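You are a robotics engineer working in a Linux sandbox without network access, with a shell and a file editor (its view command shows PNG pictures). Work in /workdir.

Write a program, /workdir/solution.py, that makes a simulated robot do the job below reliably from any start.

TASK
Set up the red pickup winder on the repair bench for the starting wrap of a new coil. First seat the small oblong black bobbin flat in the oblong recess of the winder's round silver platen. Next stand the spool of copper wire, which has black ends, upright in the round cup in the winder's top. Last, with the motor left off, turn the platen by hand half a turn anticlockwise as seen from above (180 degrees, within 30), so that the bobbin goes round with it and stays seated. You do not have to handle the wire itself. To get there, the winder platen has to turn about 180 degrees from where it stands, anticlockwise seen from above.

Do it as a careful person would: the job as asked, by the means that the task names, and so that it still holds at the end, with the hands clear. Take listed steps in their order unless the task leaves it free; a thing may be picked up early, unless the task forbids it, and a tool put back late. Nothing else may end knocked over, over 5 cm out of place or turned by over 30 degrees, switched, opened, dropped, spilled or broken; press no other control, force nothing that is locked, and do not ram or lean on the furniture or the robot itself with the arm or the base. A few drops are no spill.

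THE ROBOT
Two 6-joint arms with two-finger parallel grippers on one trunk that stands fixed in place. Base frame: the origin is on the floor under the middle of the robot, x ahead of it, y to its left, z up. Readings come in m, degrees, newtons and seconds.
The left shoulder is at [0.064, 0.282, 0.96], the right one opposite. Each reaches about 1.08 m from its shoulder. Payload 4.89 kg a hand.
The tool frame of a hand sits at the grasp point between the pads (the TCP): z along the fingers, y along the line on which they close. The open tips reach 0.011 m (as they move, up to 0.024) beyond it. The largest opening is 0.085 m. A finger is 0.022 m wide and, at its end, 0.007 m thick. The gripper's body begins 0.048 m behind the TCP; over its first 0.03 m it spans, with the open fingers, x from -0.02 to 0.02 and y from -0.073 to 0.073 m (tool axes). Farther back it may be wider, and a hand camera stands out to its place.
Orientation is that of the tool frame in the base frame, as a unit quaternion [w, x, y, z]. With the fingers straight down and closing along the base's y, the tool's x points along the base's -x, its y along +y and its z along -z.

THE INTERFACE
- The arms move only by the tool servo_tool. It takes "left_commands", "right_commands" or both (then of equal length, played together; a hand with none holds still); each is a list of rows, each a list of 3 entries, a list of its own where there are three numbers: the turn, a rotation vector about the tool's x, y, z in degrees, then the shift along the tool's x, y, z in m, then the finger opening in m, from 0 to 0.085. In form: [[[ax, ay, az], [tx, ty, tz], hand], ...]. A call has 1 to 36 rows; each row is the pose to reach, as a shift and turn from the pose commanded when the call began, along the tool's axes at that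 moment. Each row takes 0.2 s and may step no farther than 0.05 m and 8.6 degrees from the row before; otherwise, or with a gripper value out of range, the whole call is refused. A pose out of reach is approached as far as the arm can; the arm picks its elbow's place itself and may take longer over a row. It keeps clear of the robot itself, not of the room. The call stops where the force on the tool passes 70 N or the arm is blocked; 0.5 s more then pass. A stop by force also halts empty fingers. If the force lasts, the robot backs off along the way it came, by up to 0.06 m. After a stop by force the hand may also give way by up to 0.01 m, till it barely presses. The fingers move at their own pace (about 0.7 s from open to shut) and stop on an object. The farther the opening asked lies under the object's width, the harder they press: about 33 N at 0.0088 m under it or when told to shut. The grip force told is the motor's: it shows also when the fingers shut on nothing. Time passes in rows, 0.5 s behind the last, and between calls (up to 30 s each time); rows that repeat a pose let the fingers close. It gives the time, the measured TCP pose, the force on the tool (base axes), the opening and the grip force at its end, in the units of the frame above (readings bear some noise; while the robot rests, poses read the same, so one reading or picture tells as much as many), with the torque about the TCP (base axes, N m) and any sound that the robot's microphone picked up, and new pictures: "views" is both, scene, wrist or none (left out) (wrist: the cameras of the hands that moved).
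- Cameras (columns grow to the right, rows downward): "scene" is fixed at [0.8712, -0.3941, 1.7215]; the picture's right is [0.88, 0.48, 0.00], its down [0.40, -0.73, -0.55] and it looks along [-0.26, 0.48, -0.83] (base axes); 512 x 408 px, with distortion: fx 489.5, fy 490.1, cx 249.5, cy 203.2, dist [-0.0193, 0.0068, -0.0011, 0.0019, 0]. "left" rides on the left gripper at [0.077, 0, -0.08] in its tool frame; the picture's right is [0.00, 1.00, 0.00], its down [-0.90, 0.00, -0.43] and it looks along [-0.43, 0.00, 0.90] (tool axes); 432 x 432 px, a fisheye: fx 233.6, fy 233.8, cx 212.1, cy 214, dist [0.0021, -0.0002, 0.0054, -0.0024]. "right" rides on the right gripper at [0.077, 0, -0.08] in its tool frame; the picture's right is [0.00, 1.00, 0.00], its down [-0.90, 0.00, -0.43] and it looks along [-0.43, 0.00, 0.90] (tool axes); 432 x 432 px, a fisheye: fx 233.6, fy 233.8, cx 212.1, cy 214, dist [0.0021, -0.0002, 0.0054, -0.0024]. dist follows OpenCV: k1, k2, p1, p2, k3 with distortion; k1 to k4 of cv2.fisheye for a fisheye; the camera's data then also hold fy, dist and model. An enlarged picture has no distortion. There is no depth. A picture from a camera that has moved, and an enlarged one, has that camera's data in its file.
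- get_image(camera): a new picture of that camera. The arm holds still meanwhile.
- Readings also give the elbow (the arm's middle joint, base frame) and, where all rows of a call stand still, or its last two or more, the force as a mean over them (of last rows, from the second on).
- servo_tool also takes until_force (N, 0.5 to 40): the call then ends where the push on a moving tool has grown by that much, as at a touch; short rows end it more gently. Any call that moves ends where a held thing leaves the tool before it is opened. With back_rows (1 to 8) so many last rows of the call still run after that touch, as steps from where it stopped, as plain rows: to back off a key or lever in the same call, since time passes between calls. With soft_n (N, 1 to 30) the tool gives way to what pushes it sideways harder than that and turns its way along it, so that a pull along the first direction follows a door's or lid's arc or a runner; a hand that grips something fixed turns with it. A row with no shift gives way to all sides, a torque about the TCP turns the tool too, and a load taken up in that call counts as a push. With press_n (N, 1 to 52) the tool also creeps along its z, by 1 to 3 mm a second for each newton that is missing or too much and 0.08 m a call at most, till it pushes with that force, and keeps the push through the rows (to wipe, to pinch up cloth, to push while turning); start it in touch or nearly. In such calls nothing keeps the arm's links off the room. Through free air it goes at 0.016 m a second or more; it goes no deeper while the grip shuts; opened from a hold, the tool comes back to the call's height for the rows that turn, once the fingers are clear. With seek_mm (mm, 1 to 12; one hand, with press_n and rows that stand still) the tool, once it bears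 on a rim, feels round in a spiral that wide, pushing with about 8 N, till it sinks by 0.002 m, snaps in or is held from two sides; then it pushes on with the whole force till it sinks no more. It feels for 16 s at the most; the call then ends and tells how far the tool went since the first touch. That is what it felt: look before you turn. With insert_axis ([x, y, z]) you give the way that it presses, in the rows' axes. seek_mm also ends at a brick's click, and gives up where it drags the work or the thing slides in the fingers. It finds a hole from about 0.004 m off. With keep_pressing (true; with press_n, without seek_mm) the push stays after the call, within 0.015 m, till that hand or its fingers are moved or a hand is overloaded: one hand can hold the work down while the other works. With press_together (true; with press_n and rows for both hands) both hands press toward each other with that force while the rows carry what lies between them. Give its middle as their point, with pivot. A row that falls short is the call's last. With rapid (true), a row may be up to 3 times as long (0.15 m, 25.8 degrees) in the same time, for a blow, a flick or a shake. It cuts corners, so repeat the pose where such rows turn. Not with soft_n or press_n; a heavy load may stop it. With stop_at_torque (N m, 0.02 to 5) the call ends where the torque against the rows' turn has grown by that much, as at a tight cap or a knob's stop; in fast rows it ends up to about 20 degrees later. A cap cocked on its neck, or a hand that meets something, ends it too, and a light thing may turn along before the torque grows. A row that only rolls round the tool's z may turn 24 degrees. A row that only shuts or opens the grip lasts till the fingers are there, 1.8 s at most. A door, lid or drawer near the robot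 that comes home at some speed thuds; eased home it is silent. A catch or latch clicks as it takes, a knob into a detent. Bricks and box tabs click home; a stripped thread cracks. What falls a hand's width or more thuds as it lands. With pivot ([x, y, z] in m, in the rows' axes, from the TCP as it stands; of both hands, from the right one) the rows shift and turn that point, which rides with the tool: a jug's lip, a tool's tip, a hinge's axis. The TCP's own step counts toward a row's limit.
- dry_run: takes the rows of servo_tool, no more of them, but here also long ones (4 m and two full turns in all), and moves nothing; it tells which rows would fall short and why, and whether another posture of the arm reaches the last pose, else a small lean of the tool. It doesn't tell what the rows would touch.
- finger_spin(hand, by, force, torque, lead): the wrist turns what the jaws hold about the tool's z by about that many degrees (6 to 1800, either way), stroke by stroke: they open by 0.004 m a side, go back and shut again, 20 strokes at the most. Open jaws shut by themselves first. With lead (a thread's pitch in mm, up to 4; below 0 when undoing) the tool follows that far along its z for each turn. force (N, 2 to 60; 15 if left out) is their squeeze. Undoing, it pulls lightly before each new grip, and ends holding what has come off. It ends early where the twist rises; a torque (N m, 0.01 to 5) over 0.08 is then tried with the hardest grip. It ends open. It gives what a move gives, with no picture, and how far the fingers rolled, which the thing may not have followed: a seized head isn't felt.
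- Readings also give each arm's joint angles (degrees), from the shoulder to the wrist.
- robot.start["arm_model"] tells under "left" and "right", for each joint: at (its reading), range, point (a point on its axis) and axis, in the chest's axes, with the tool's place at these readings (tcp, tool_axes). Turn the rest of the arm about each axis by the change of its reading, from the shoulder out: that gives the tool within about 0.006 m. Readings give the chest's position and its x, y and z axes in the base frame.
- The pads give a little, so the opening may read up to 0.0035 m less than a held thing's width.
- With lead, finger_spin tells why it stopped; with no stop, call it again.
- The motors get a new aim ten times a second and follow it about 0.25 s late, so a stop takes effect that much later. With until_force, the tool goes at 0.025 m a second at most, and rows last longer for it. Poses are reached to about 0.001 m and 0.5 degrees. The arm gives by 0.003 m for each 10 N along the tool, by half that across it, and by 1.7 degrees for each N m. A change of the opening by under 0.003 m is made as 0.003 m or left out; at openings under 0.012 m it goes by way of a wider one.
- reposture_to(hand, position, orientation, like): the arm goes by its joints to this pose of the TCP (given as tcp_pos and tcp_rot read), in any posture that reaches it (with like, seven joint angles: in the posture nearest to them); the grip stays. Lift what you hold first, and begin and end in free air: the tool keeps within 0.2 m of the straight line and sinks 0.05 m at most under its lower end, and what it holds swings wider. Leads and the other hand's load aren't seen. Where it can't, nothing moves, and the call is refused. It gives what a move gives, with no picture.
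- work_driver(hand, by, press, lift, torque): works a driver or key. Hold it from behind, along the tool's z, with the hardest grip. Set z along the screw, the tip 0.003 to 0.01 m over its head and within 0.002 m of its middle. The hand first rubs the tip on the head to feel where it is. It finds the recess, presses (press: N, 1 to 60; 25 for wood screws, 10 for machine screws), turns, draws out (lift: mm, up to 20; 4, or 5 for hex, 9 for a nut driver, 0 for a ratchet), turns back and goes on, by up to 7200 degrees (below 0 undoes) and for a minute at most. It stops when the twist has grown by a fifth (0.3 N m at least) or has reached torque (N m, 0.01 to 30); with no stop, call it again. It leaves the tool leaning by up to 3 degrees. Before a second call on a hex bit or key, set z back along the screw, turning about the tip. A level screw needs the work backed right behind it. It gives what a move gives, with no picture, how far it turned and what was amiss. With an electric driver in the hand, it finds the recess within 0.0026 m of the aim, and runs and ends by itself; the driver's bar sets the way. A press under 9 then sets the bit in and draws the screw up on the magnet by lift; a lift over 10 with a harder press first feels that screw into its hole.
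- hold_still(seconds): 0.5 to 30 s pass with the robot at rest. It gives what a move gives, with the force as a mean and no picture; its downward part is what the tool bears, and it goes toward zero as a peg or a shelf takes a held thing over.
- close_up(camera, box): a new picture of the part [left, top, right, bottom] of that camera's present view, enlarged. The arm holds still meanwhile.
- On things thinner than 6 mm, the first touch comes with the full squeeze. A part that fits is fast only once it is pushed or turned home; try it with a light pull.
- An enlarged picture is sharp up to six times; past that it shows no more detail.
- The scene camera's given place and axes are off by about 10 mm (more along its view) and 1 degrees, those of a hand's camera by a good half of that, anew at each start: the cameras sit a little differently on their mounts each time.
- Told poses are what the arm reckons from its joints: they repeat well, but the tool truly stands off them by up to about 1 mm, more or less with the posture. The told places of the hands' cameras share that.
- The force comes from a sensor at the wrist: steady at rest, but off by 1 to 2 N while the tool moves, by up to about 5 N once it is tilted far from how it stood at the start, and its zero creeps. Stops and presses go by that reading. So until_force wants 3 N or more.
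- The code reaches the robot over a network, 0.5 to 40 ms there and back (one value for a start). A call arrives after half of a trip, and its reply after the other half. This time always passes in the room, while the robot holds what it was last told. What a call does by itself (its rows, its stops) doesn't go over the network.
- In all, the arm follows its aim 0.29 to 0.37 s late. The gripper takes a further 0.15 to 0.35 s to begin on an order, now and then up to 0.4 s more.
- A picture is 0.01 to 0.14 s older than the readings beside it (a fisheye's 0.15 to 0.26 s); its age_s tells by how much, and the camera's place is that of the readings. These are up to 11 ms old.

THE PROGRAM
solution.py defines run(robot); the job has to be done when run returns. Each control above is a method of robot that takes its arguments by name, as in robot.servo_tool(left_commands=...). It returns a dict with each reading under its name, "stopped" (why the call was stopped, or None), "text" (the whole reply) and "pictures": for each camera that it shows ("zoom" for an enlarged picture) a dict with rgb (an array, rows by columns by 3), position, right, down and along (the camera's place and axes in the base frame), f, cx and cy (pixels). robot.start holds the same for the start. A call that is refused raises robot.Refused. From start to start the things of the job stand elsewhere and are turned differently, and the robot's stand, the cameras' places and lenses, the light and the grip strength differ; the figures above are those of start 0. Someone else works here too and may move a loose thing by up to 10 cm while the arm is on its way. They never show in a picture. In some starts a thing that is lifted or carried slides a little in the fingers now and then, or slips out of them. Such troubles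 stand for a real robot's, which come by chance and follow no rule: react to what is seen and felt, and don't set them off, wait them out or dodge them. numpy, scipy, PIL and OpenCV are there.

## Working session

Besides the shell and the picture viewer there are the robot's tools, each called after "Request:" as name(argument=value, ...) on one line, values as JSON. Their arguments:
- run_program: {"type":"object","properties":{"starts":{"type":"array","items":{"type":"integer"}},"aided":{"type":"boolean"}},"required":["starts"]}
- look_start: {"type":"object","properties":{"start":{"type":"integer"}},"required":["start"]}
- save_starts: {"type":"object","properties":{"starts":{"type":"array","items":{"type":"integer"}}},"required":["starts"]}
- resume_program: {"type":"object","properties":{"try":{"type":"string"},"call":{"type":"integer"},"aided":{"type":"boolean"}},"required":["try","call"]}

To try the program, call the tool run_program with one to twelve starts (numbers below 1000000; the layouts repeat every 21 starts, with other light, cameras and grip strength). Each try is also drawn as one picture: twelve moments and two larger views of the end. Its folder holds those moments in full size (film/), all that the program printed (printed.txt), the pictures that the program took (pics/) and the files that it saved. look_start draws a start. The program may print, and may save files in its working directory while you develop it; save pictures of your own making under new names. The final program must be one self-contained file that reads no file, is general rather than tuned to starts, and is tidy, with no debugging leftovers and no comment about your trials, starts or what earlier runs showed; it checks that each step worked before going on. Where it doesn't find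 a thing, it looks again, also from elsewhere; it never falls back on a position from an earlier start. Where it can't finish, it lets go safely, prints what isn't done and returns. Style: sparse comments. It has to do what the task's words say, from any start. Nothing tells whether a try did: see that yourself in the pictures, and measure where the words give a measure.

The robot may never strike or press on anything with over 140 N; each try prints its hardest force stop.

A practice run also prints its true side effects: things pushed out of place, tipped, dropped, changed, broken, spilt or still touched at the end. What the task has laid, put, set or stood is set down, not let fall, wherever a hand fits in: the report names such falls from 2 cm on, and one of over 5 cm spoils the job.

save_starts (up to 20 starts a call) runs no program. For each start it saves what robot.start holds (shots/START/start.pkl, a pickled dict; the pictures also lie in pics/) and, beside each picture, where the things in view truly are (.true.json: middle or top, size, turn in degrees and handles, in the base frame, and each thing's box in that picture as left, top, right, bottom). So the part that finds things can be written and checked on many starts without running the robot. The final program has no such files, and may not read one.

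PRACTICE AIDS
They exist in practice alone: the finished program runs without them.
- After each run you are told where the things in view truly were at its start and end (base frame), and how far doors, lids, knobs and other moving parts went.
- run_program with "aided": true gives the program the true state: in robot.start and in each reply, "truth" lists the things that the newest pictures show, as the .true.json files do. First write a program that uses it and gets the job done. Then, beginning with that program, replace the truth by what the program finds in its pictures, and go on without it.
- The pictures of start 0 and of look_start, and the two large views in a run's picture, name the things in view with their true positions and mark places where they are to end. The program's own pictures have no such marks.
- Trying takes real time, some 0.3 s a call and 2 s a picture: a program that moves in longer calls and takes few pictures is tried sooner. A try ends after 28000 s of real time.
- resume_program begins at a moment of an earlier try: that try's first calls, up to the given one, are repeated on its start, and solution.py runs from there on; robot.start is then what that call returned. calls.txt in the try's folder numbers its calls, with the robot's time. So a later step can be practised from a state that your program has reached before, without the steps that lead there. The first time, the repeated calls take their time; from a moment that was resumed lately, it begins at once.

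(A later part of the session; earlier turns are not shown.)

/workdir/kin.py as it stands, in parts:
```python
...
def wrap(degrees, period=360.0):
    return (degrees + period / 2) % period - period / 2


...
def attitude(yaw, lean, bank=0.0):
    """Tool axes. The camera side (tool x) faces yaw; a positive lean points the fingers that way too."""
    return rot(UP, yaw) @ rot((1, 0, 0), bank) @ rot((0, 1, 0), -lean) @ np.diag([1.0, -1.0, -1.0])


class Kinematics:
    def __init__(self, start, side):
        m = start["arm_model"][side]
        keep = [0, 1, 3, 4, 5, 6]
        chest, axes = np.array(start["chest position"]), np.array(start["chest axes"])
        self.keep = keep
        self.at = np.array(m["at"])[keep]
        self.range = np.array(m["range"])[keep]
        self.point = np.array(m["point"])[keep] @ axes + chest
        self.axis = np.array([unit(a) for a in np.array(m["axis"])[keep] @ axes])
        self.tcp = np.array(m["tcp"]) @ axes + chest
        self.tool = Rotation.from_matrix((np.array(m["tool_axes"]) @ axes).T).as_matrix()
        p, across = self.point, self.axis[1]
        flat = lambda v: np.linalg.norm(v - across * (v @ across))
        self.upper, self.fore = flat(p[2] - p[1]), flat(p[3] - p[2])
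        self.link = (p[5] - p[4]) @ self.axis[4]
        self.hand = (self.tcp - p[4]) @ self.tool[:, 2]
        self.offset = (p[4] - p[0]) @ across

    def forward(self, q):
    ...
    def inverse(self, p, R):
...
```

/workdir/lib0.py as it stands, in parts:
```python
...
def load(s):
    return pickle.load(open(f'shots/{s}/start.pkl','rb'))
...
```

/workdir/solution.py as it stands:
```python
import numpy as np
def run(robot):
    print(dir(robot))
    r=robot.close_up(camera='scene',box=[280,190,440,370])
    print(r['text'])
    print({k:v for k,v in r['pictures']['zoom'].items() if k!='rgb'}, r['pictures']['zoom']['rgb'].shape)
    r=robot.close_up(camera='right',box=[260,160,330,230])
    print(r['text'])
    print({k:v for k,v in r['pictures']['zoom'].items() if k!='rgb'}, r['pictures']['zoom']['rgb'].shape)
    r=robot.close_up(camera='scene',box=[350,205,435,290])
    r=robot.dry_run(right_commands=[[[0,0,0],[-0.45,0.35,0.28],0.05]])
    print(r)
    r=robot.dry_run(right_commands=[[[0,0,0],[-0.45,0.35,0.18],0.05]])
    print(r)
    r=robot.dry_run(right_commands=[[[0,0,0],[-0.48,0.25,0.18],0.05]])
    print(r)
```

```bash
cd /workdir; sed -i 's/self.link = (p\[5\] - p\[4\]) @ self.axis\[4\]/self.link = abs((p[5] - p[4]) @ self.axis[4])/' kin.py
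python3 -c "
from lib0 import *
from kin import *
np.set_printoptions(precision=1,suppress=True,linewidth=200)
d=load(0)
L=Kinematics(d,'left');R=Kinematics(d,'right')
for K in (R,):
  for a in [(180,0),(0,30),(-90,45,10),(60,-20)]:
    p=np.array([.6,0,.9]);M=attitude(*a);q=K.inverse(p,M);pp,RR,_,_=K.forward(q);print(q,(pp-p)*1000,np.abs(RR-M).max())
for P in [(0.95,0.125),(0.95,0.075),(0.95,0.025),(0.9,0.025),(0.85,0.025)]:
  print(P)
  for lean in (0,20,30,40,45,50,60):
    out=[]
    for bank in (0,3,6,9,12,15,20):
      M=attitude(-90,lean,bank)
      # pad corner at bobbin
      tip=np.array([P[0],P[1],0.895]);p=tip-M@np.array([-0.011,0,0.0225])
      q=L.inverse(p,M); q2=L.inverse(p+[0,0,0.03],M)
      out.append('    ---' if q is None else '%3.0f/%3.0f'%(q[2],q2[2] if q2 is not None else -1))
    print('  lean',lean,out,M[:,2]*10)
for P in [(0.975,-0.025),(0.975,-0.075),(0.975,-0.125)]:
  print(P)
  for lean in (20,30,35,40,45,50):
    out=[]
    for yaw in (-10,0,10,20,30,40,50):
      M=attitude(yaw,lean)
      q=R.inverse(np.array([P[0],P[1],0.9]),M)
      out.append('     ---' if q is None else '%3.0f/%4.0f'%(q[2],q[5]))
    print('  lean',lean,out)
np.set_printoptions(precision=4)
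from scipy.spatial.transform import Rotation as Ro
for s in range(6):
  d=load(s)
  for c in ('left','right'):
    p=d['pictures'][c];w,x,y,z=d[c+'_tcp_rot'];M=Ro.from_quat([x,y,z,w]).as_matrix()
    print(s,c,M.T@(p['position']-d[c+'_tcp_pos']),M.T@p['along'],M.T@p['right'],p['f'],p['cx'],p['cy'])
"

```

```text
[ 26.6  31.6  85.7 117.3  90.   26.6] [ 0.1 -0.   0. ] 0.0001299485876581105
[  32.    28.4  104.8  159.3  105.4 -151.6] [ 0.1 -0.1  0. ] 8.3104668818057e-05
[ 39.3  47.2  62.9  83.2 128.7 -37. ] [ 0.  -0.1  0. ] 2.4709464202618547e-05
[ 30.1  41.5  66.5  90.5  99.8 151.6] [ 0.2 -0.1  0.1] 0.00010104650737213783
(0.95, 0.125)
  lean 0 ['    ---', '    ---', '    ---', ' 10/ -1', ' 23/ 18', ' 31/ 27', ' 41/ 38'] [ 3.4  0.  -9.4]
  lean 20 ['    ---', ' 11/ -1', ' 24/ 18', ' 32/ 28', ' 38/ 35', ' 43/ 40', ' 50/ 48'] [ 3.2 -3.4 -8.8]
  lean 30 [' 10/ -1', ' 23/ 17', ' 30/ 27', ' 36/ 33', ' 42/ 39', ' 46/ 44', ' 52/ 51'] [ 3.  -5.  -8.1]
  lean 40 [' 21/ 16', ' 29/ 25', ' 35/ 32', ' 40/ 37', ' 44/ 42', ' 48/ 46', ' 53/ 52'] [ 2.6 -6.4 -7.2]
  lean 45 [' 25/ 21', ' 31/ 28', ' 36/ 34', ' 41/ 39', ' 45/ 43', ' 48/ 46', ' 53/ 52'] [ 2.4 -7.1 -6.6]
  lean 50 [' 27/ 24', ' 33/ 30', ' 37/ 35', ' 41/ 39', ' 45/ 43', ' 48/ 47', ' 53/ 52'] [ 2.2 -7.7 -6. ]
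  lean 60 [' 30/ 28', ' 35/ 33', ' 38/ 37', ' 42/ 40', ' 45/ 43', ' 47/ 46', ' 51/ 50'] [ 1.7 -8.7 -4.7]
(0.95, 0.075)
  lean 0 ['    ---', '    ---', '    ---', '    ---', '    ---', ' 19/ 12', ' 32/ 29'] [ 3.4  0.  -9.4]
  lean 20 ['    ---', '    ---', ' 12/ -1', ' 24/ 19', ' 31/ 28', ' 37/ 34', ' 45/ 43'] [ 3.2 -3.4 -8.8]
  lean 30 ['    ---', ' 13/ -1', ' 24/ 19', ' 31/ 28', ' 37/ 34', ' 41/ 39', ' 48/ 46'] [ 3.  -5.  -8.1]
  lean 40 [' 14/  3', ' 24/ 19', ' 30/ 27', ' 36/ 33', ' 40/ 38', ' 44/ 42', ' 50/ 48'] [ 2.6 -6.4 -7.2]
  lean 45 [' 19/ 14', ' 27/ 24', ' 32/ 30', ' 37/ 35', ' 41/ 39', ' 45/ 43', ' 50/ 49'] [ 2.4 -7.1 -6.6]
  lean 50 [' 23/ 20', ' 29/ 27', ' 34/ 32', ' 38/ 36', ' 42/ 40', ' 45/ 44', ' 50/ 49'] [ 2.2 -7.7 -6. ]
  lean 60 [' 28/ 26', ' 33/ 31', ' 36/ 35', ' 39/ 38', ' 42/ 41', ' 45/ 44', ' 48/ 48'] [ 1.7 -8.7 -4.7]
(0.95, 0.025)
  lean 0 ['    ---', '    ---', '    ---', '    ---', '    ---', '    ---', ' 19/ 12'] [ 3.4  0.  -9.4]
  lean 20 ['    ---', '    ---', '    ---', '  6/ -1', ' 21/ 15', ' 29/ 25', ' 38/ 36'] [ 3.2 -3.4 -8.8]
  lean 30 ['    ---', '    ---', ' 11/ -1', ' 23/ 18', ' 30/ 26', ' 35/ 33', ' 43/ 41'] [ 3.  -5.  -8.1]
  lean 40 ['    ---', ' 14/  4', ' 23/ 19', ' 30/ 27', ' 35/ 32', ' 39/ 37', ' 45/ 43'] [ 2.6 -6.4 -7.2]
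  lean 45 ['  7/ -1', ' 20/ 15', ' 26/ 23', ' 32/ 29', ' 36/ 34', ' 40/ 38', ' 45/ 44'] [ 2.4 -7.1 -6.6]
  lean 50 [' 16/ 10', ' 23/ 20', ' 29/ 27', ' 33/ 32', ' 37/ 36', ' 41/ 39', ' 45/ 44'] [ 2.2 -7.7 -6. ]
  lean 60 [' 24/ 21', ' 28/ 26', ' 32/ 31', ' 35/ 34', ' 38/ 37', ' 41/ 40', ' 44/ 43'] [ 1.7 -8.7 -4.7]
(0.9, 0.025)
  lean 0 ['    ---', '    ---', '    ---', ' 17/  8', ' 27/ 22', ' 34/ 30', ' 42/ 40'] [ 3.4  0.  -9.4]
  lean 20 [' 17/  9', ' 27/ 22', ' 34/ 30', ' 39/ 36', ' 44/ 42', ' 48/ 46', ' 55/ 53'] [ 3.2 -3.4 -8.8]
  lean 30 [' 30/ 26', ' 36/ 33', ' 41/ 38', ' 45/ 43', ' 49/ 47', ' 53/ 51', ' 58/ 57'] [ 3.  -5.  -8.1]
  lean 40 [' 37/ 35', ' 42/ 40', ' 46/ 44', ' 50/ 48', ' 53/ 51', ' 56/ 54', ' 60/ 59'] [ 2.6 -6.4 -7.2]
  lean 45 [' 40/ 38', ' 44/ 42', ' 48/ 46', ' 51/ 50', ' 54/ 53', ' 57/ 55', ' 61/ 60'] [ 2.4 -7.1 -6.6]
  lean 50 [' 43/ 41', ' 46/ 45', ' 49/ 48', ' 52/ 51', ' 55/ 54', ' 57/ 56', ' 61/ 60'] [ 2.2 -7.7 -6. ]
  lean 60 [' 47/ 45', ' 49/ 48', ' 52/ 51', ' 54/ 53', ' 56/ 55', ' 57/ 57', ' 60/ 59'] [ 1.7 -8.7 -4.7]
(0.85, 0.025)
  lean 0 [' 21/ 14', ' 30/ 25', ' 36/ 32', ' 42/ 38', ' 46/ 44', ' 51/ 48', ' 57/ 55'] [ 3.4  0.  -9.4]
  lean 20 [' 43/ 39', ' 47/ 45', ' 51/ 49', ' 55/ 53', ' 59/ 57', ' 62/ 60', ' 67/ 66'] [ 3.2 -3.4 -8.8]
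  lean 30 [' 49/ 47', ' 53/ 51', ' 57/ 55', ' 60/ 58', ' 63/ 62', ' 66/ 65', ' 71/ 69'] [ 3.  -5.  -8.1]
  lean 40 [' 55/ 53', ' 58/ 56', ' 61/ 59', ' 64/ 62', ' 66/ 65', ' 69/ 67', ' 73/ 71'] [ 2.6 -6.4 -7.2]
  lean 45 [' 57/ 55', ' 60/ 58', ' 63/ 61', ' 65/ 64', ' 67/ 66', ' 70/ 69', ' 73/ 72'] [ 2.4 -7.1 -6.6]
  lean 50 [' 59/ 57', ' 61/ 60', ' 64/ 63', ' 66/ 65', ' 68/ 67', ' 70/ 69', ' 73/ 72'] [ 2.2 -7.7 -6. ]
  lean 60 [' 62/ 61', ' 64/ 63', ' 66/ 65', ' 67/ 67', ' 69/ 68', ' 70/ 70', ' 73/ 72'] [ 1.7 -8.7 -4.7]
(0.975, -0.025)
  lean 20 ['     ---', '     ---', '     ---', '     ---', '     ---', '     ---', '     ---']
  lean 30 [' 19/-154', ' 26/-165', ' 30/-174', ' 32/ 176', ' 32/ 166', ' 30/ 156', ' 26/ 145']
  lean 35 [' 28/-155', ' 34/-165', ' 37/-175', ' 39/ 176', ' 39/ 166', ' 37/ 156', ' 34/ 146']
  lean 40 [' 33/-156', ' 39/-166', ' 43/-175', ' 44/ 176', ' 44/ 167', ' 43/ 157', ' 39/ 147']
  lean 45 [' 37/-157', ' 43/-166', ' 47/-175', ' 48/ 176', ' 49/ 168', ' 47/ 158', ' 44/ 148']
  lean 50 [' 40/-159', ' 46/-167', ' 49/-176', ' 51/ 177', ' 52/ 168', ' 50/ 160', ' 47/ 150']
(0.975, -0.075)
  lean 20 ['  9/-157', ' 17/-167', ' 21/-177', ' 22/ 173', ' 21/ 162', ' 18/ 152', ' 12/ 141']
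  lean 30 [' 33/-157', ' 37/-167', ' 40/-177', ' 41/ 173', ' 40/ 163', ' 38/ 153', ' 35/ 142']
  lean 35 [' 39/-158', ' 43/-168', ' 45/-177', ' 47/ 173', ' 46/ 163', ' 44/ 153', ' 41/ 143']
  lean 40 [' 43/-159', ' 47/-168', ' 50/-177', ' 51/ 173', ' 51/ 164', ' 49/ 154', ' 46/ 144']
  lean 45 [' 46/-160', ' 51/-169', ' 54/-178', ' 55/ 174', ' 54/ 165', ' 53/ 156', ' 49/ 145']
  lean 50 [' 49/-161', ' 53/-170', ' 56/-178', ' 57/ 174', ' 57/ 166', ' 55/ 157', ' 52/ 147']
(0.975, -0.125)
  lean 20 [' 26/-160', ' 30/-170', ' 31/ 180', ' 32/ 170', ' 31/ 159', ' 29/ 149', ' 25/ 138']
  lean 30 [' 41/-160', ' 45/-170', ' 46/ 180', ' 47/ 170', ' 46/ 160', ' 44/ 149', ' 41/ 139']
  lean 35 [' 46/-161', ' 50/-171', ' 52/ 180', ' 52/ 170', ' 51/ 160', ' 49/ 150', ' 46/ 139']
  lean 40 [' 50/-162', ' 54/-171', ' 56/ 180', ' 56/ 171', ' 56/ 161', ' 54/ 151', ' 50/ 141']
  lean 45 [' 53/-163', ' 57/-171', ' 59/ 180', ' 60/ 171', ' 59/ 162', ' 57/ 153', ' 54/ 142']
  lean 50 [' 55/-164', ' 59/-172', ' 61/ 180', ' 62/ 172', ' 62/ 163', ' 59/ 154', ' 56/ 144']
0 left [ 0.077  -0.0011 -0.0794] [-0.4294  0.0008  0.9031] [ 0.0003  1.     -0.0008] 233.6 212.1 214.0
0 right [ 0.0765  0.0009 -0.0801] [-0.4301  0.0004  0.9028] [-0.0001  1.     -0.0005] 233.6 212.1 214.0
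1 left [ 0.0762  0.0001 -0.0798] [-0.4317  0.0011  0.902 ] [ 0.0015  1.     -0.0004] 233.6 212.1 214.0
1 right [ 0.078   0.0001 -0.08  ] [-0.4308  0.0003  0.9024] [0.0009 1.     0.    ] 233.6 212.1 214.0
2 left [ 0.0781 -0.0001 -0.0793] [-0.4309 -0.0003  0.9024] [-0.0002  1.      0.0001] 233.6 212.1 214.0
2 right [ 0.076  -0.0007 -0.0803] [-0.4299 -0.0001  0.9029] [0.0003 1.     0.0003] 233.6 212.1 214.0
3 left [ 0.0767  0.001  -0.0796] [-0.4307  0.0005  0.9025] [ 0.0005  1.     -0.0003] 233.6 212.1 214.0
3 right [ 0.078  -0.0003 -0.0802] [-0.4306  0.0009  0.9026] [-0.0005  1.     -0.0012] 233.6 212.1 214.0
4 left [ 0.0769 -0.0011 -0.0794] [-0.4301  0.0005  0.9028] [-0.0006  1.     -0.0007] 233.6 212.1 214.0
4 right [ 0.0761  0.0005 -0.0801] [-0.4313 -0.0001  0.9021] [-0.0005  1.     -0.0001] 233.6 212.1 214.0
5 left [ 0.077  -0.0012 -0.0793] [-0.4303 -0.0003  0.9027] [0.0005 1.     0.0006] 233.6 212.1 214.0
5 right [ 0.076   0.001  -0.0803] [-0.4307  0.0003  0.9025] [ 0.0005  1.     -0.    ] 233.6 212.1 214.0
```

```bash
cd /workdir; cat > mot0.py <<'E'

class Arm:
    def __init__(self, robot, side):
        self.robot, self.side = robot, side
        self.model = Kinematics(robot.start, side)
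        self.read(robot.start)
        self.att = np.array([180.0, 0.0, 0.0])
        self.grip = 0.085

    def read(self, reply):
        get = lambda name: np.array(reply[f"{self.side}_{name}"], float)
        w, x, y, z = get("tcp_rot")
        self.p, self.R = get("tcp_pos"), Rotation.from_quat([x, y, z, w]).as_matrix()
        self.q, self.force = get("joint angles")[self.model.keep], get("force")
        self.opening = float(get("opening"))
        self.reply = reply

    def play(self, poses, **options):
        for i in range(0, len(poses), 36):
            p0, R0 = (self.p, self.R) if i == 0 else poses[i - 1]
            rows = [[Rotation.from_matrix(R0.T @ R).as_rotvec(degrees=True).tolist(),
                     (R0.T @ (p - p0)).tolist(), self.grip] for p, R in poses[i:i + 36]]
            self.read(self.robot.servo_tool(**{f"{self.side}_commands": rows}, **options))
            if self.reply["stopped"]:
                return self.reply["stopped"]

    def line(self, p0, a0, p1, a1, step=0.035):
        n = int(max(np.linalg.norm(p1 - p0) / step, np.linalg.norm(a1 - a0) / 6, 0) + 1)
        return [(p0 + (p1 - p0) * s, attitude(*(a0 + (a1 - a0) * s))) for s in np.arange(1, n + 1) / n]

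    def feasible(self, poses):
        last = self.q
        for p, R in poses:
            q = self.model.inverse(p, R)
            if q is None or np.abs(q - last).max() > 30 or (q < self.model.range[:, 0] + 2).any() or (q > self.model.range[:, 1] - 2).any():
                return False
            last = q
        return True

    def go(self, p, att=None, step=0.035, **options):
        p = np.array(p, float)
        att = self.att if att is None else np.array(list(att) + [0] * (3 - len(att)), float)
        turn = wrap(att[0] - self.att[0])
        for d in (turn, turn - 360 * np.sign(turn)):
            goal = np.array([self.att[0] + d, att[1], att[2]])
            poses = self.line(self.p, self.att, p, goal, step)
            if self.feasible(poses):
                self.att = goal
                r = self.play(poses, **options)
                print(self.side, 'go', p.round(4), goal, '->', self.p, r, self.force, self.opening)
                return r
        raise RuntimeError(f'no path {p} {att}')

    def hand(self, opening):
        self.grip = opening
        self.play([(self.p, self.R)])
        print(self.side, 'hand', opening, self.opening, self.reply[self.side + '_grasp_force'])

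def T(robot):
    return {t['name']: t for t in robot.start['truth']}
E
cat > ex.py <<'E'

def run(robot):
    t = T(robot)
    L, R = Arm(robot, 'left'), Arm(robot, 'right')
    P = np.array(t['winder platen recess']['top']); C = np.array(t['winder spool cup']['top'])
    B = np.array(t['pickup bobbin']['centre']); S = np.array(t['copper wire spool']['centre'])
    L.go([0.6,0.2,1.05], (-90, 45))
    L.go(P + [-0.02, 0, 0.12], views='both')
    print(L.reply['text'])
    robot.close_up(camera='left', box=[100, 100, 330, 330])
    L.go(P + [0, 0, 0.05], views='both')
    robot.close_up(camera='left', box=[100, 140, 330, 370])
    L.go(P + [-0.05, 0, 0.12])
    L.go(P + [-0.12, 0, 0.08], (-90, 0))
    L.go(P + [-0.06, 0, 0.08], (-170, -35), views='both')
    robot.close_up(camera='left', box=[110, 110, 320, 320])
    L.go([0.55,0.1,1.05], (180, 0))
    L.go(B + [0.0, 0, 0.06], (80, -20), views='both')
    robot.close_up(camera='left', box=[110, 160, 320, 370])
    L.go(B + [0.0, 0, 0.15], (80, 0))
    L.go(B + [0.0, 0, 0.06], (-11, 45), views='both')
    robot.close_up(camera='left', box=[110, 130, 320, 340])
    L.go(B + [0.0, 0, 0.2])
    L.go([0.5,0.45,1.1], (180, 0))
    R.go([0.6,-0.15,1.1], (0, 35))
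    R.go(C + [-0.03, 0, 0.13], views='both')
    robot.close_up(camera='right', box=[110, 110, 320, 320])
    R.go(C + [0, 0, 0.07], views='both')
    robot.close_up(camera='right', box=[110, 130, 320, 340])
    R.go(C + [-0.1, 0, 0.15])
    R.go(S + [0, 0, 0.12], views='both')
    R.go(S + [0.0, 0, 0.10], (-90,-20), views='both')
    robot.close_up(camera='right', box=[110, 160, 320, 370])
E
cat kin.py mot0.py ex.py > solution.py
```

```text
(no output)
```

Request:
run_program(starts=[0], aided=true)

```text
start 0: the program ran to its end; ended at 57 s after 26 calls; force stops 0; side effects: none; picture: runs/004_start0/film.png
truly, at the start (base frame, m): pickup bobbin middle [0.41, -0.037, 0.829], turned -11.0 degrees; winder platen recess top [0.9, 0.125, 0.893], turned -90.0 degrees; copper wire spool middle [0.587, -0.089, 0.847], turned -65.0 degrees; winder spool cup top [0.925, -0.025, 0.865], turned -90.0 degrees; winder platen middle [0.9, 0.125, 0.89], turned to -0.0 degrees (shut 0.0, open 360.0); cable tester test button middle [0.658, 0.332, 0.868], slid to -0.0 (shut 0.0, open 0.002); rechargeable aa cell middle [0.671, 0.257, 0.848], turned -90.0 degrees; rechargeable aa cell middle [0.671, 0.221, 0.848], turned -90.0 degrees; cable tester middle [0.68, 0.37, 0.842], turned -90.0 degrees; el eighty-four valve middle [0.719, 0.228, 0.86], turned -90.0 degrees; green patch cable middle [0.562, 0.339, 0.823]; twelve ax seven valve middle [0.719, 0.257, 0.85], turned -90.0 degrees; six v six valve middle [0.719, 0.199, 0.865], turned -90.0 degrees; alkaline aa cell middle [0.671, 0.185, 0.848], turned -90.0 degrees; yellow patch cable first jack middle [0.585, 0.21, 0.827], turned -1.0 degrees; yellow patch cable second jack middle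 [0.54, 0.21, 0.827], turned -1.0 degrees
truly, at the end (base frame, m): pickup bobbin middle [0.41, -0.037, 0.829], turned -11.0 degrees; winder platen recess top [0.9, 0.125, 0.893], turned -90.0 degrees; copper wire spool middle [0.587, -0.089, 0.847], turned -65.0 degrees; winder spool cup top [0.925, -0.025, 0.865], turned -90.0 degrees; winder platen middle [0.9, 0.125, 0.89], turned to -0.0 degrees (shut 0.0, open 360.0); yellow patch cable middle [0.562, 0.088, 0.823]; pickup winder run switch middle [0.815, -0.045, 0.885], turned to -7.0 degrees (shut -7.0, open 7.0); nine volt battery middle [0.671, 0.113, 0.846], turned -90.0 degrees; wah inductor middle [0.719, 0.112, 0.835], turned -90.0 degrees; pickup winder speed knob middle [0.82, 0.025, 0.888], turned to 0.0 degrees (shut 0.0, open 270.0); nine volt battery middle [0.671, 0.149, 0.846], turned -90.0 degrees; green patch cable second jack middle [0.54, 0.46, 0.827], turned -179.0 degrees; component tester test button middle [0.622, 0.51, 0.851], slid to -0.0 (shut 0.0, open 0.002); two hundred twenty microfarad capacitor middle [0.719, 0.141, 0.837], turned -90.0 degrees; green patch cable first jack middle [0.585, 0.46, 0.827], turned -1.0 degrees; pickup winder reset button middle [0.805, 0.095, 0.883], slid to -0.0 (shut 0.0, open 0.002)
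truly, parts that move: winder platen turns from 0 (shut) to 360 (open) degrees: -0 at the start, -0 to -0 on the way, -0 at the end; cable tester test button slides from 0 (shut) to 2 (open) mm: -0 at the start, -0 to -0 on the way, -0 at the end; pickup winder reset button slides from 0 (shut) to 2 (open) mm: -0 at the start, -0 to -0 on the way, -0 at the end; pickup winder speed knob turns from 0 (shut) to 270 (open) degrees: 0 at the start, 0 to 0 on the way, 0 at the end; pickup winder run switch turns from -7 (shut) to 7 (open) degrees: -7 at the start, -7 to -7 on the way, -7 at the end; valve tester test button slides from 0 (shut) to 2 (open) mm: -0 at the start, -0 to -0 on the way, -0 at the end; component tester test button slides from 0 (shut) to 2 (open) mm: -0 at the start, -0 to -0 on the way, -0 at the end; component tester clamp lever turns from 0 (shut) to 70 (open) degrees: 0 at the start, 0 to 0 on the way, 0 at the end
  0.125 1.013] [270.  45.   0.] -> [0.8805 0.1259 1.0132] None [-1.   2.2  0.6] 0.0852
time_s: 6.5
left_tcp_pos: [0.8805, 0.1259, 1.0132]
left_tcp_rot: [0.27, 0.654, -0.653, 0.271]
left_force: [-1.0, 2.2, 0.6]
left_wrist_torque: [-0.15, -0.08, 0.13]
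left_opening: 0.0852
left_grasp_force: 0.1
left_joint angles: [-0.8, 50.7, 0.0, 45.7, 95.7, 45.0, 89.0]
left_elbow: [0.3892, 0.4169, 1.2289]
right_tcp_pos: [0.5018, -0.2504, 1.1875]
right_tcp_rot: [0.001, 0.0, 1.0, 0.0]
right_force: [-0.1, -0.4, 0.0]
right_wrist_torque: [0.08, -0.01, 0.02]
right_opening: 0.0852
right_grasp_force: 0.1
right_joint angles: [4.6, -4.9, 0.0, 88.1, 83.4, 90.0, 4.6]
right_elbow: [0.024, -0.4161, 1.383]
left joints allow a turn about the tool's z of: [260.0, -80.0]
chest position: [-0.0001, -0.0, 0.9601]
chest axes: [[1.0, -0.0001, 0.0], [0.0001, 1.0, 0.0001], [0.0, -0.0001, 1.0]]
left go [0.9   0.125 0.943] [270.  45.   0.] -> [0.8998 0.1249 0.9438] None [-0.2  2.2  1.1] 0.0852
left go [0.85  0.125 1.013] [270.  45.   0.] -> [0.8509 0.125  1.0123] None [0.  2.6 1.1] 0.0852
left go [0.78  0.125 0.973] [270.   0.   0.] -> [0.7793 0.1258 0.9739] None [-0.3 -0.7 -0.8] 0.0852
left go [0.84  0.125 0.973] [190. -35.   0.] -> [0.8398 0.1243 0.9732] None [0.3 0.4 1. ] 0.0852
left go [0.55 0.1  1.05] [180.   0.   0.] -> [0.5502 0.0996 1.0497] None [-0.8  0.3 -0.7] 0.0852
left go [ 0.41  -0.037  0.889] [ 80. -20.   0.] -> [ 0.409  -0.0368  0.8899] None [-0.5  1.2  0.6] 0.0852
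left go [ 0.41  -0.037  0.979] [80.  0.  0.] -> [ 0.4101 -0.0371  0.9792] None [-1.  -0.1  0.2] 0.0852
left go [ 0.41  -0.037  0.889] [-11.  45.   0.] -> [ 0.4098 -0.0369  0.8886] None [0.4 2.  2. ] 0.0852
left go [ 0.41  -0.037  1.029] [-11.  45.   0.] -> [ 0.4097 -0.0366  1.0282] None [0.3 1.5 1.9] 0.0852
left go [0.5  0.45 1.1 ] [180.   0.   0.] -> [0.5002 0.4501 1.1009] None [-0.2  0.   0.1] 0.0852
right go [ 0.6  -0.15  1.1 ] [360.  35.   0.] -> [ 0.5998 -0.1503  1.1001] None [ 0.3 -0.3  0.4] 0.0852
right go [ 0.895 -0.025  0.995] [360.  35.   0.] -> [ 0.8946 -0.0248  0.9952] None [ 0.  -0.2  0.1] 0.0852
right go [ 0.925 -0.025  0.935] [360.  35.   0.] -> [ 0.9252 -0.0249  0.9348] None [ 0.2 -0.3  0.2] 0.0852
right go [ 0.825 -0.025  1.015] [360.  35.   0.] -> [ 0.8252 -0.0249  1.0142] None [ 0.1 -0.2  0.1] 0.0852
right go [ 0.587 -0.089  0.967] [360.  35.   0.] -> [ 0.5869 -0.0895  0.9661] None [0.3 0.  0. ] 0.0852
right go [ 0.587 -0.089  0.947] [270. -20.   0.] -> [ 0.5879 -0.089   0.9469] None [0.6 0.1 0.2] 0.0852
```

```bash
cd /workdir; ls runs/004_start0/pics | grep png | tr '\n' ' '; cat > mont.py <<'E'
import sys,cv2,numpy as np,os
out=sys.argv[1];n=int(sys.argv[2]);h=int(sys.argv[3]);fs=sys.argv[4:]
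ims=[]
for f in fs:
    i=cv2.imread(f);s=h/max(i.shape[:2]);i=cv2.resize(i,None,fx=s,fy=s,interpolation=cv2.INTER_CUBIC if s>1 else cv2.INTER_AREA)
    c=np.zeros((h,h,3),np.uint8);c[:i.shape[0],:i.shape[1]]=i[:h,:h]
    lab=f.replace('runs/','').replace('/pics','').replace('.png','').replace('start','s')
    cv2.putText(c,lab[-34:],(3,14),0,0.45,(0,255,255),1);ims.append(c)
while len(ims)%n: ims.append(np.zeros((h,h,3),np.uint8))
cv2.imwrite(out,np.vstack([np.hstack(ims[i:i+n]) for i in range(0,len(ims),n)]))
E
python3 mont.py pics/a.png 4 480 $(ls runs/004_start0/pics/*.png | grep -v 000_ | grep -v scene)
```

```text
000_left.png 000_right.png 000_scene.png 002_left.png 002_scene.png 003_zoom.png 004_left.png 004_scene.png 005_zoom.png 008_left.png 008_scene.png 009_zoom.png 011_left.png 011_scene.png 012_zoom.png 014_left.png 014_scene.png 015_zoom.png 021_right.png 021_scene.png 022_zoom.png 023_right.png 023_scene.png 024_zoom.png 026_right.png 026_scene.png 027_right.png 027_scene.png 028_zoom.png 
```

View /workdir/pics/a.png

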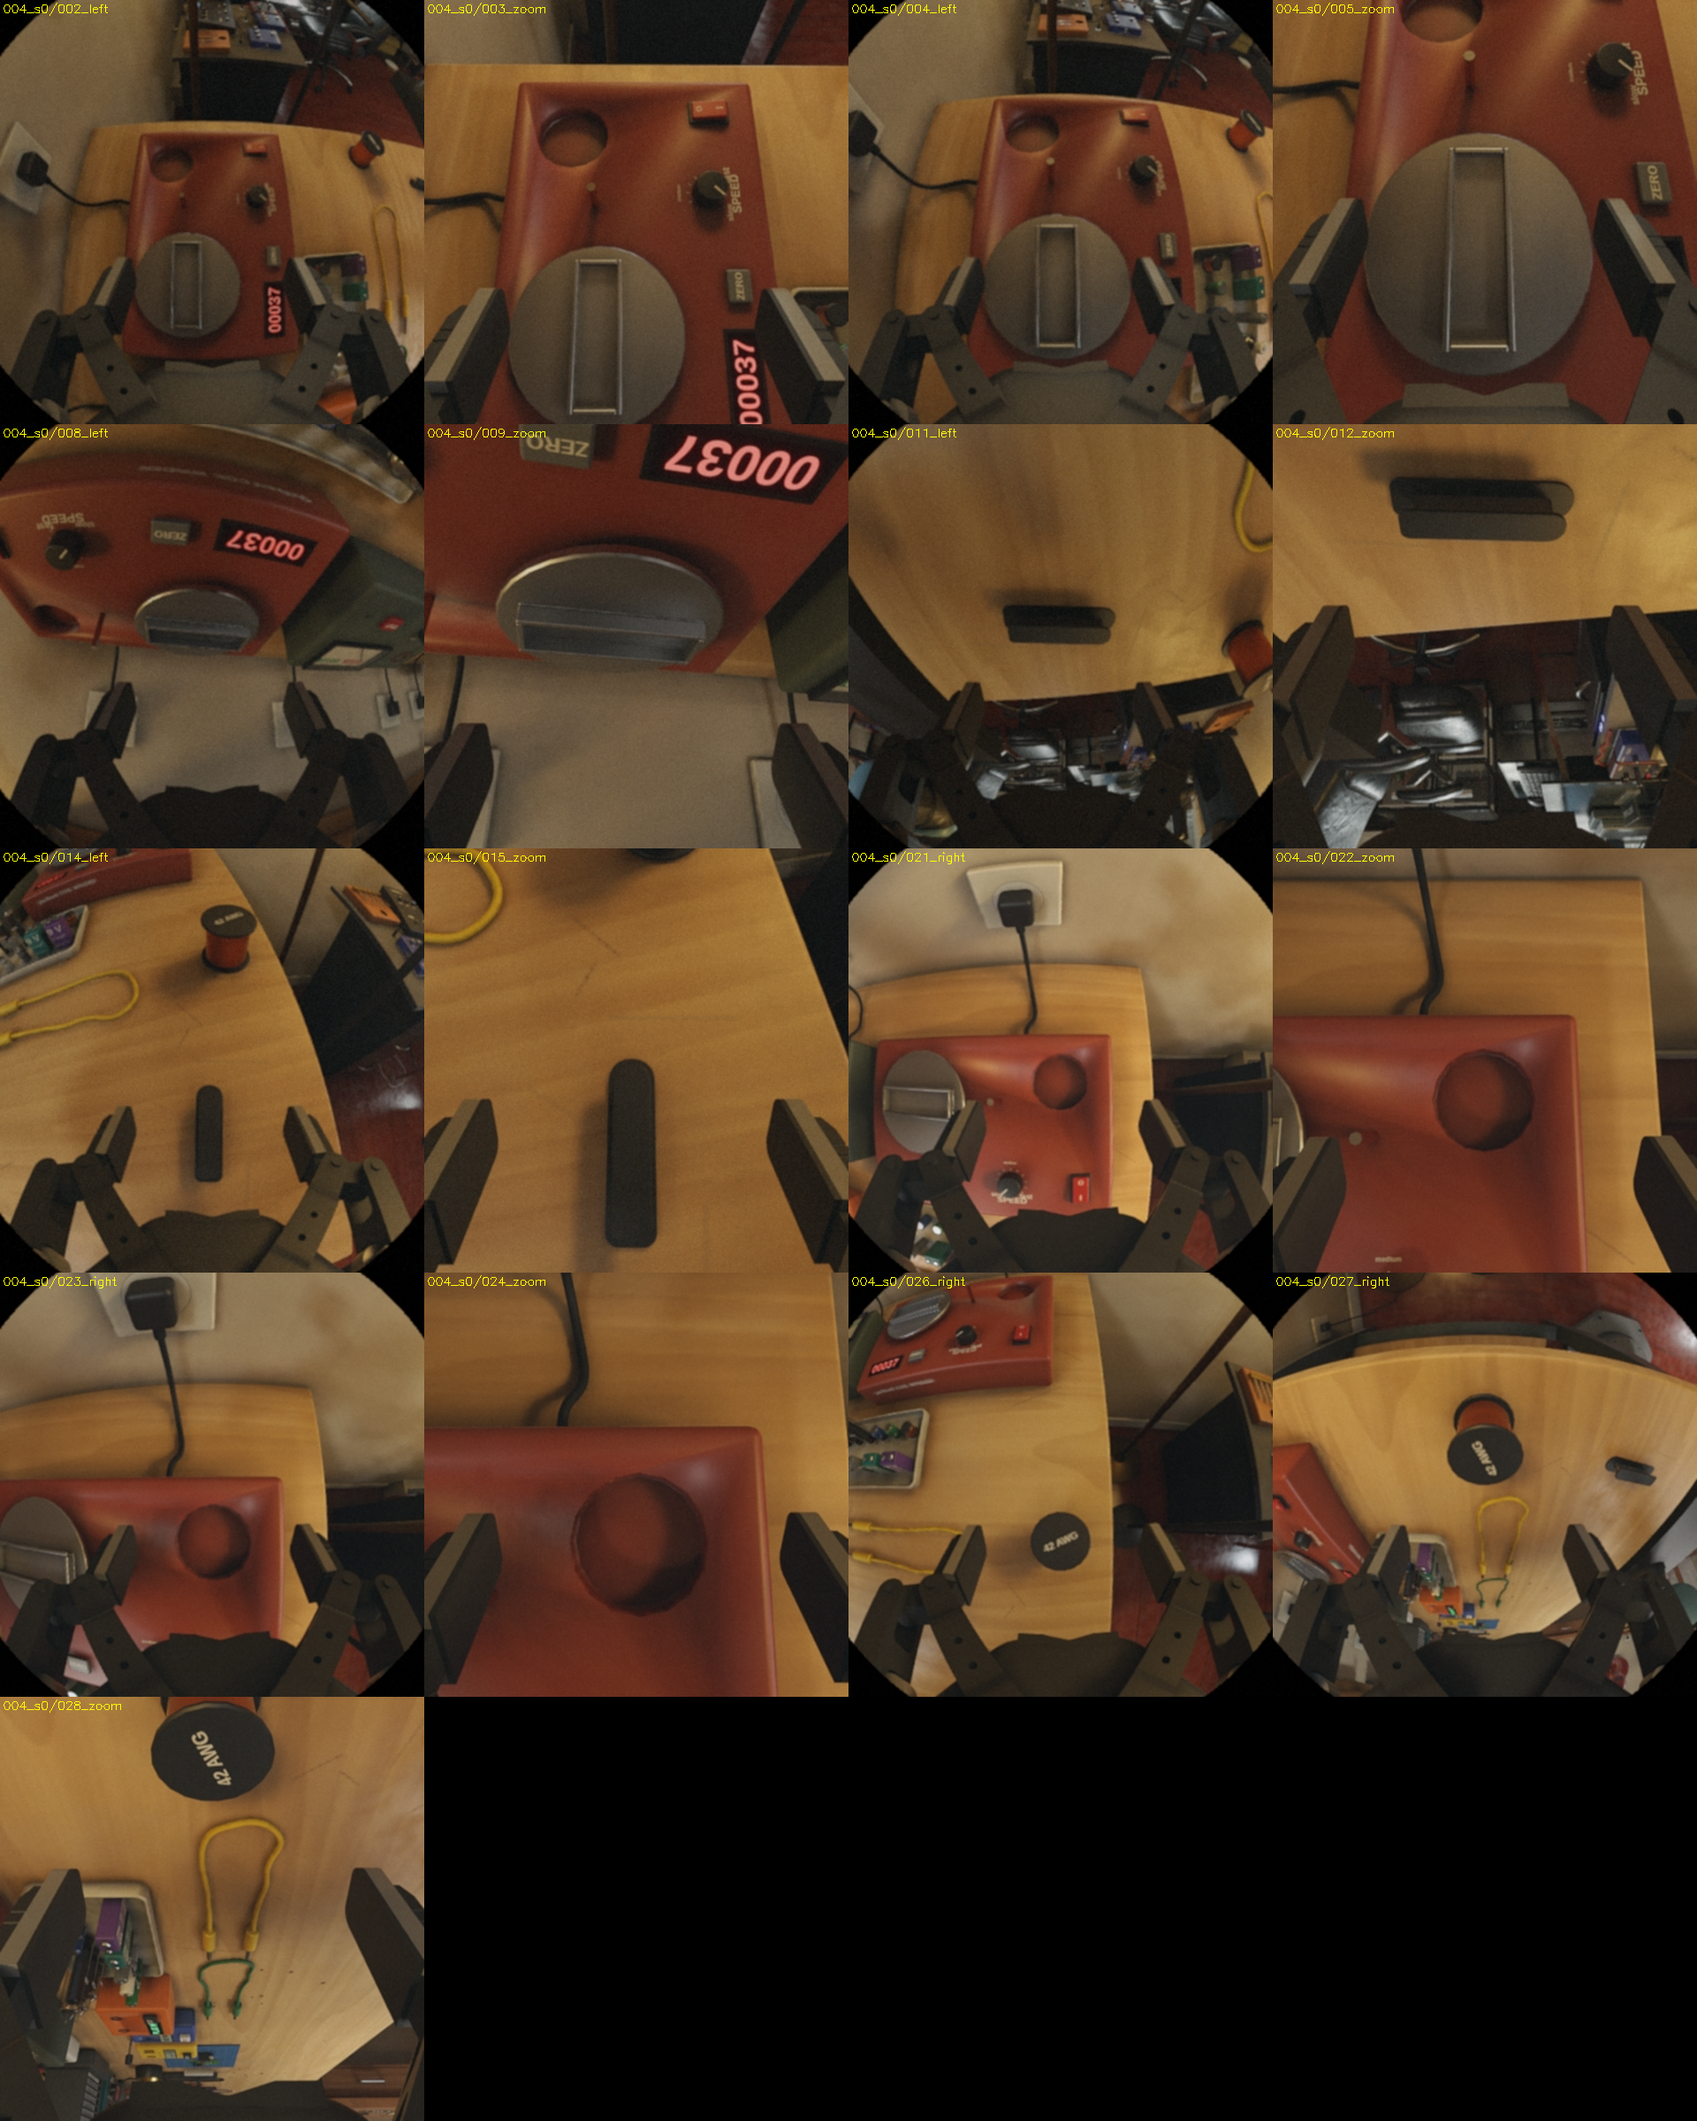

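```bash
cd /workdir; cat > ex.py <<'E'
import pickle
def run(robot):
    t = T(robot)
    L, R = Arm(robot, 'left'), Arm(robot, 'right')
    P = np.array(t['winder platen recess']['top']); C = np.array(t['winder spool cup']['top'])
    def look(A, target, att, dist, zoom=None):
        M = attitude(*att)
        cam = M @ np.array([0.077, 0, -0.08]); al = M @ np.array([-0.43, 0, 0.903])
        A.go(target - al * dist - cam, att, views='wrist')
        pic = A.reply['pictures'][A.side]
        print('   cam-derived tcp', (pic['position'] - A.R @ np.array([0.077, 0, -0.08])).round(4))
        if zoom: robot.close_up(camera=A.side, box=zoom)
    R.go([0.40, -0.40, 1.2], (180, 0))
    G = P + [-0.13, -0.02, -0.02]
    look(L, G, (180, 0, 0), 0.33)
    look(L, G, (180, 20, 0), 0.26)
    look(L, G, (225, 30, 0), 0.28)
    look(L, G, (270, 40, 0), 0.28)
    look(L, G, (310, 50, 0), 0.26)
    look(L, P, (270, 45, 0), 0.22, [130, 130, 300, 300])
    look(L, P, (270, 45, 0), 0.16, [110, 110, 320, 320])
    look(L, P, (310, 45, 0), 0.2, [130, 130, 300, 300])
    look(L, P, (200, 0, 0), 0.22, [130, 130, 300, 300])
    look(L, P, (180, -20, 0), 0.20, [130, 130, 300, 300])
    look(L, G, (135, 20, 0), 0.28)
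    look(L, G, (90, 20, 0), 0.28)
    L.go([0.5,0.45,1.1], (180, 0))
    R.go([0.55, -0.2, 1.15], (180, 0))
    G = P + [-0.13, -0.05, -0.02]
    look(R, G, (180, 0, 0), 0.33)
    look(R, G, (180, 20, 0), 0.26)
    look(R, G, (135, 30, 0), 0.28)
    look(R, G, (90, 40, 0), 0.28)
    look(R, G, (50, 50, 0), 0.26)
    look(R, C, (45, 35, 0), 0.22, [150, 150, 280, 280])
    look(R, C, (45, 35, 0), 0.16, [130, 130, 300, 300])
    look(R, C, (180, -10, 0), 0.18, [130, 130, 300, 300])
E
cat kin.py mot0.py ex.py > solution.py
```

```text
(no output)
```

Request:
run_program(starts=[3], aided=true)

```text
start 3: the program crashed; ended at 22 s after 14 calls; force stops 0; side effects: none; picture: runs/005_start3/film.png
truly, at the start (base frame, m): pickup bobbin middle [0.328, -0.094, 0.829], turned 45.0 degrees; winder platen recess top [0.85, 0.075, 0.893], turned -90.0 degrees; copper wire spool middle [0.617, -0.073, 0.847], turned -59.0 degrees; winder spool cup top [0.875, -0.075, 0.865], turned -90.0 degrees; winder platen middle [0.85, 0.075, 0.89], turned to -0.0 degrees (shut 0.0, open 360.0); cable tester test button middle [0.608, 0.282, 0.868], slid to -0.0 (shut 0.0, open 0.002); rechargeable aa cell middle [0.621, 0.207, 0.848], turned -90.0 degrees; cable tester middle [0.63, 0.32, 0.842], turned -90.0 degrees; rechargeable aa cell middle [0.621, 0.171, 0.848], turned -90.0 degrees; el eighty-four valve middle [0.669, 0.178, 0.86], turned -90.0 degrees; twelve ax seven valve middle [0.669, 0.207, 0.85], turned -90.0 degrees; green patch cable middle [0.512, 0.289, 0.823]; six v six valve middle [0.669, 0.149, 0.865], turned -90.0 degrees; alkaline aa cell middle [0.621, 0.135, 0.848], turned -90.0 degrees; component tester clamp lever middle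 [0.655, 0.435, 0.88], turned to 0.0 degrees (shut 0.0, open 70.0); yellow patch cable first jack middle [0.535, 0.16, 0.827], turned -1.0 degrees
truly, at the end (base frame, m): pickup bobbin middle [0.328, -0.094, 0.829], turned 45.0 degrees; winder platen recess top [0.85, 0.075, 0.893], turned -90.0 degrees; copper wire spool middle [0.617, -0.073, 0.847], turned -59.0 degrees; winder spool cup top [0.875, -0.075, 0.865], turned -90.0 degrees; winder platen middle [0.85, 0.075, 0.89], turned to -0.0 degrees (shut 0.0, open 360.0); pickup winder reset button middle [0.755, 0.045, 0.883], slid to -0.0 (shut 0.0, open 0.002); pickup winder speed knob middle [0.77, -0.025, 0.888], turned to 0.0 degrees (shut 0.0, open 270.0); pickup winder middle [0.825, 0.015, 0.867], turned -90.0 degrees; six v six valve middle [0.669, 0.149, 0.865], turned -90.0 degrees; valve tester test button middle [0.795, 0.27, 0.893], slid to -0.0 (shut 0.0, open 0.002); two hundred twenty microfarad capacitor middle [0.669, 0.091, 0.837], turned -90.0 degrees; four hundred seventy microfarad capacitor middle [0.669, 0.12, 0.837], turned -90.0 degrees; el eighty-four valve middle [0.669, 0.178, 0.86], turned -90.0 degrees; wah inductor middle [0.669, 0.062, 0.835], turned -90.0 degrees; pickup winder run switch middle [0.765, -0.095, 0.885], turned to -7.0 degrees (shut -7.0, open 7.0); twelve ax seven valve middle [0.669, 0.207, 0.85], turned -90.0 degrees
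truly, parts that move: winder platen turns from 0 (shut) to 360 (open) degrees: -0 at the start, -0 to -0 on the way, -0 at the end; cable tester test button slides from 0 (shut) to 2 (open) mm: -0 at the start, -0 to -0 on the way, -0 at the end; component tester clamp lever turns from 0 (shut) to 70 (open) degrees: 0 at the start, 0 to 0 on the way, 0 at the end; pickup winder reset button slides from 0 (shut) to 2 (open) mm: -0 at the start, -0 to -0 on the way, -0 at the end; pickup winder speed knob turns from 0 (shut) to 270 (open) degrees: 0 at the start, 0 to 0 on the way, 0 at the end; pickup winder run switch turns from -7 (shut) to 7 (open) degrees: -7 at the start, -7 to -7 on the way, -7 at the end; valve tester test button slides from 0 (shut) to 2 (open) mm: -0 at the start, -0 to -0 on the way, -0 at the end; valve tester type knob turns from 0 (shut) to 270 (open) degrees: 0 at the start, 0 to 0 on the way, 0 at the end
right go [ 0.4 -0.4  1.2] [180.   0.   0.] -> [ 0.3999 -0.3997  1.1997] None [0.2 0.3 0.1] 0.0852
left go [0.6551 0.055  1.091 ] [180.   0.   0.] -> [0.655  0.055  1.0904] None [-0.3  0.  -0.2] 0.0852
   cam-derived tcp [0.655  0.0558 1.09  ]
left go [0.7402 0.055  1.0303] [180.  20.   0.] -> [0.7409 0.0552 1.0308] None [0.4 0.1 0. ] 0.0852
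   cam-derived tcp [0.7413 0.0559 1.03  ]
left go [0.7545 0.0895 1.0444] [225.  30.   0.] -> [0.7542 0.0896 1.0452] None [-0.1 -1.  -0.6] 0.0852
   cam-derived tcp [0.7545 0.0902 1.0446]
left go [0.72   0.1329 1.0333] [270.  40.   0.] -> [0.7194 0.1324 1.0326] None [-1.3 -2.1 -0.8] 0.0852
   cam-derived tcp [0.7197 0.1333 1.0323]
left go [0.6582 0.1287 0.9991] [310.  50.   0.] -> [0.6581 0.1288 0.9999] None [-2.4 -1.9 -0.2] 0.0852
   cam-derived tcp [0.6588 0.1295 0.9992]
left go [0.85   0.1465 0.9894] [270.  45.   0.] -> [0.846  0.1458 0.9885] stopped in row 7 (left hand): the arm was blocked (hand on something outside); the commanded pose is now the measured one [-2.2 -1.5 -0.6] 0.0852
   cam-derived tcp [0.8465 0.1466 0.9882]
left go [0.85   0.1264 0.9328] [270.  45.   0.] -> [0.8496 0.1263 0.933 ] None [-1.9 -1.7  0. ] 0.0852
   cam-derived tcp [0.8497 0.1269 0.9325]
left go [0.8084 0.1246 0.9705] [310.  45.   0.] -> [0.8086 0.1248 0.9708] None [-1.7 -2.2 -0.3] 0.0852
   cam-derived tcp [0.8091 0.1255 0.9706]
left go [0.8335 0.069  1.0117] [200.   0.   0.] -> [0.8078 0.0955 0.9954] stopped in row 13 (left hand): the arm was blocked; the commanded pose is now the measured one [-0.3 -0.7 -0.7] 0.0852
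   cam-derived tcp [0.808  0.0963 0.9948]
Traceback (most recent call last):
  File "solution.py", line 164, in run
    look(L, P, (180, -20, 0), 0.20, [130, 130, 300, 300])
    ~~~~^^^^^^^^^^^^^^^^^^^^^^^^^^^^^^^^^^^^^^^^^^^^^^^^^
  File "solution.py", line 149, in look
    A.go(target - al * dist - cam, att, views='wrist')
    ~~~~^^^^^^^^^^^^^^^^^^^^^^^^^^^^^^^^^^^^^^^^^^^^^^
  File "solution.py", line 132, in go
    raise RuntimeError(f'no path {p} {att}')
RuntimeError: no path [0.80713554 0.075      0.9844549 ] [180. -20.   0.]
```

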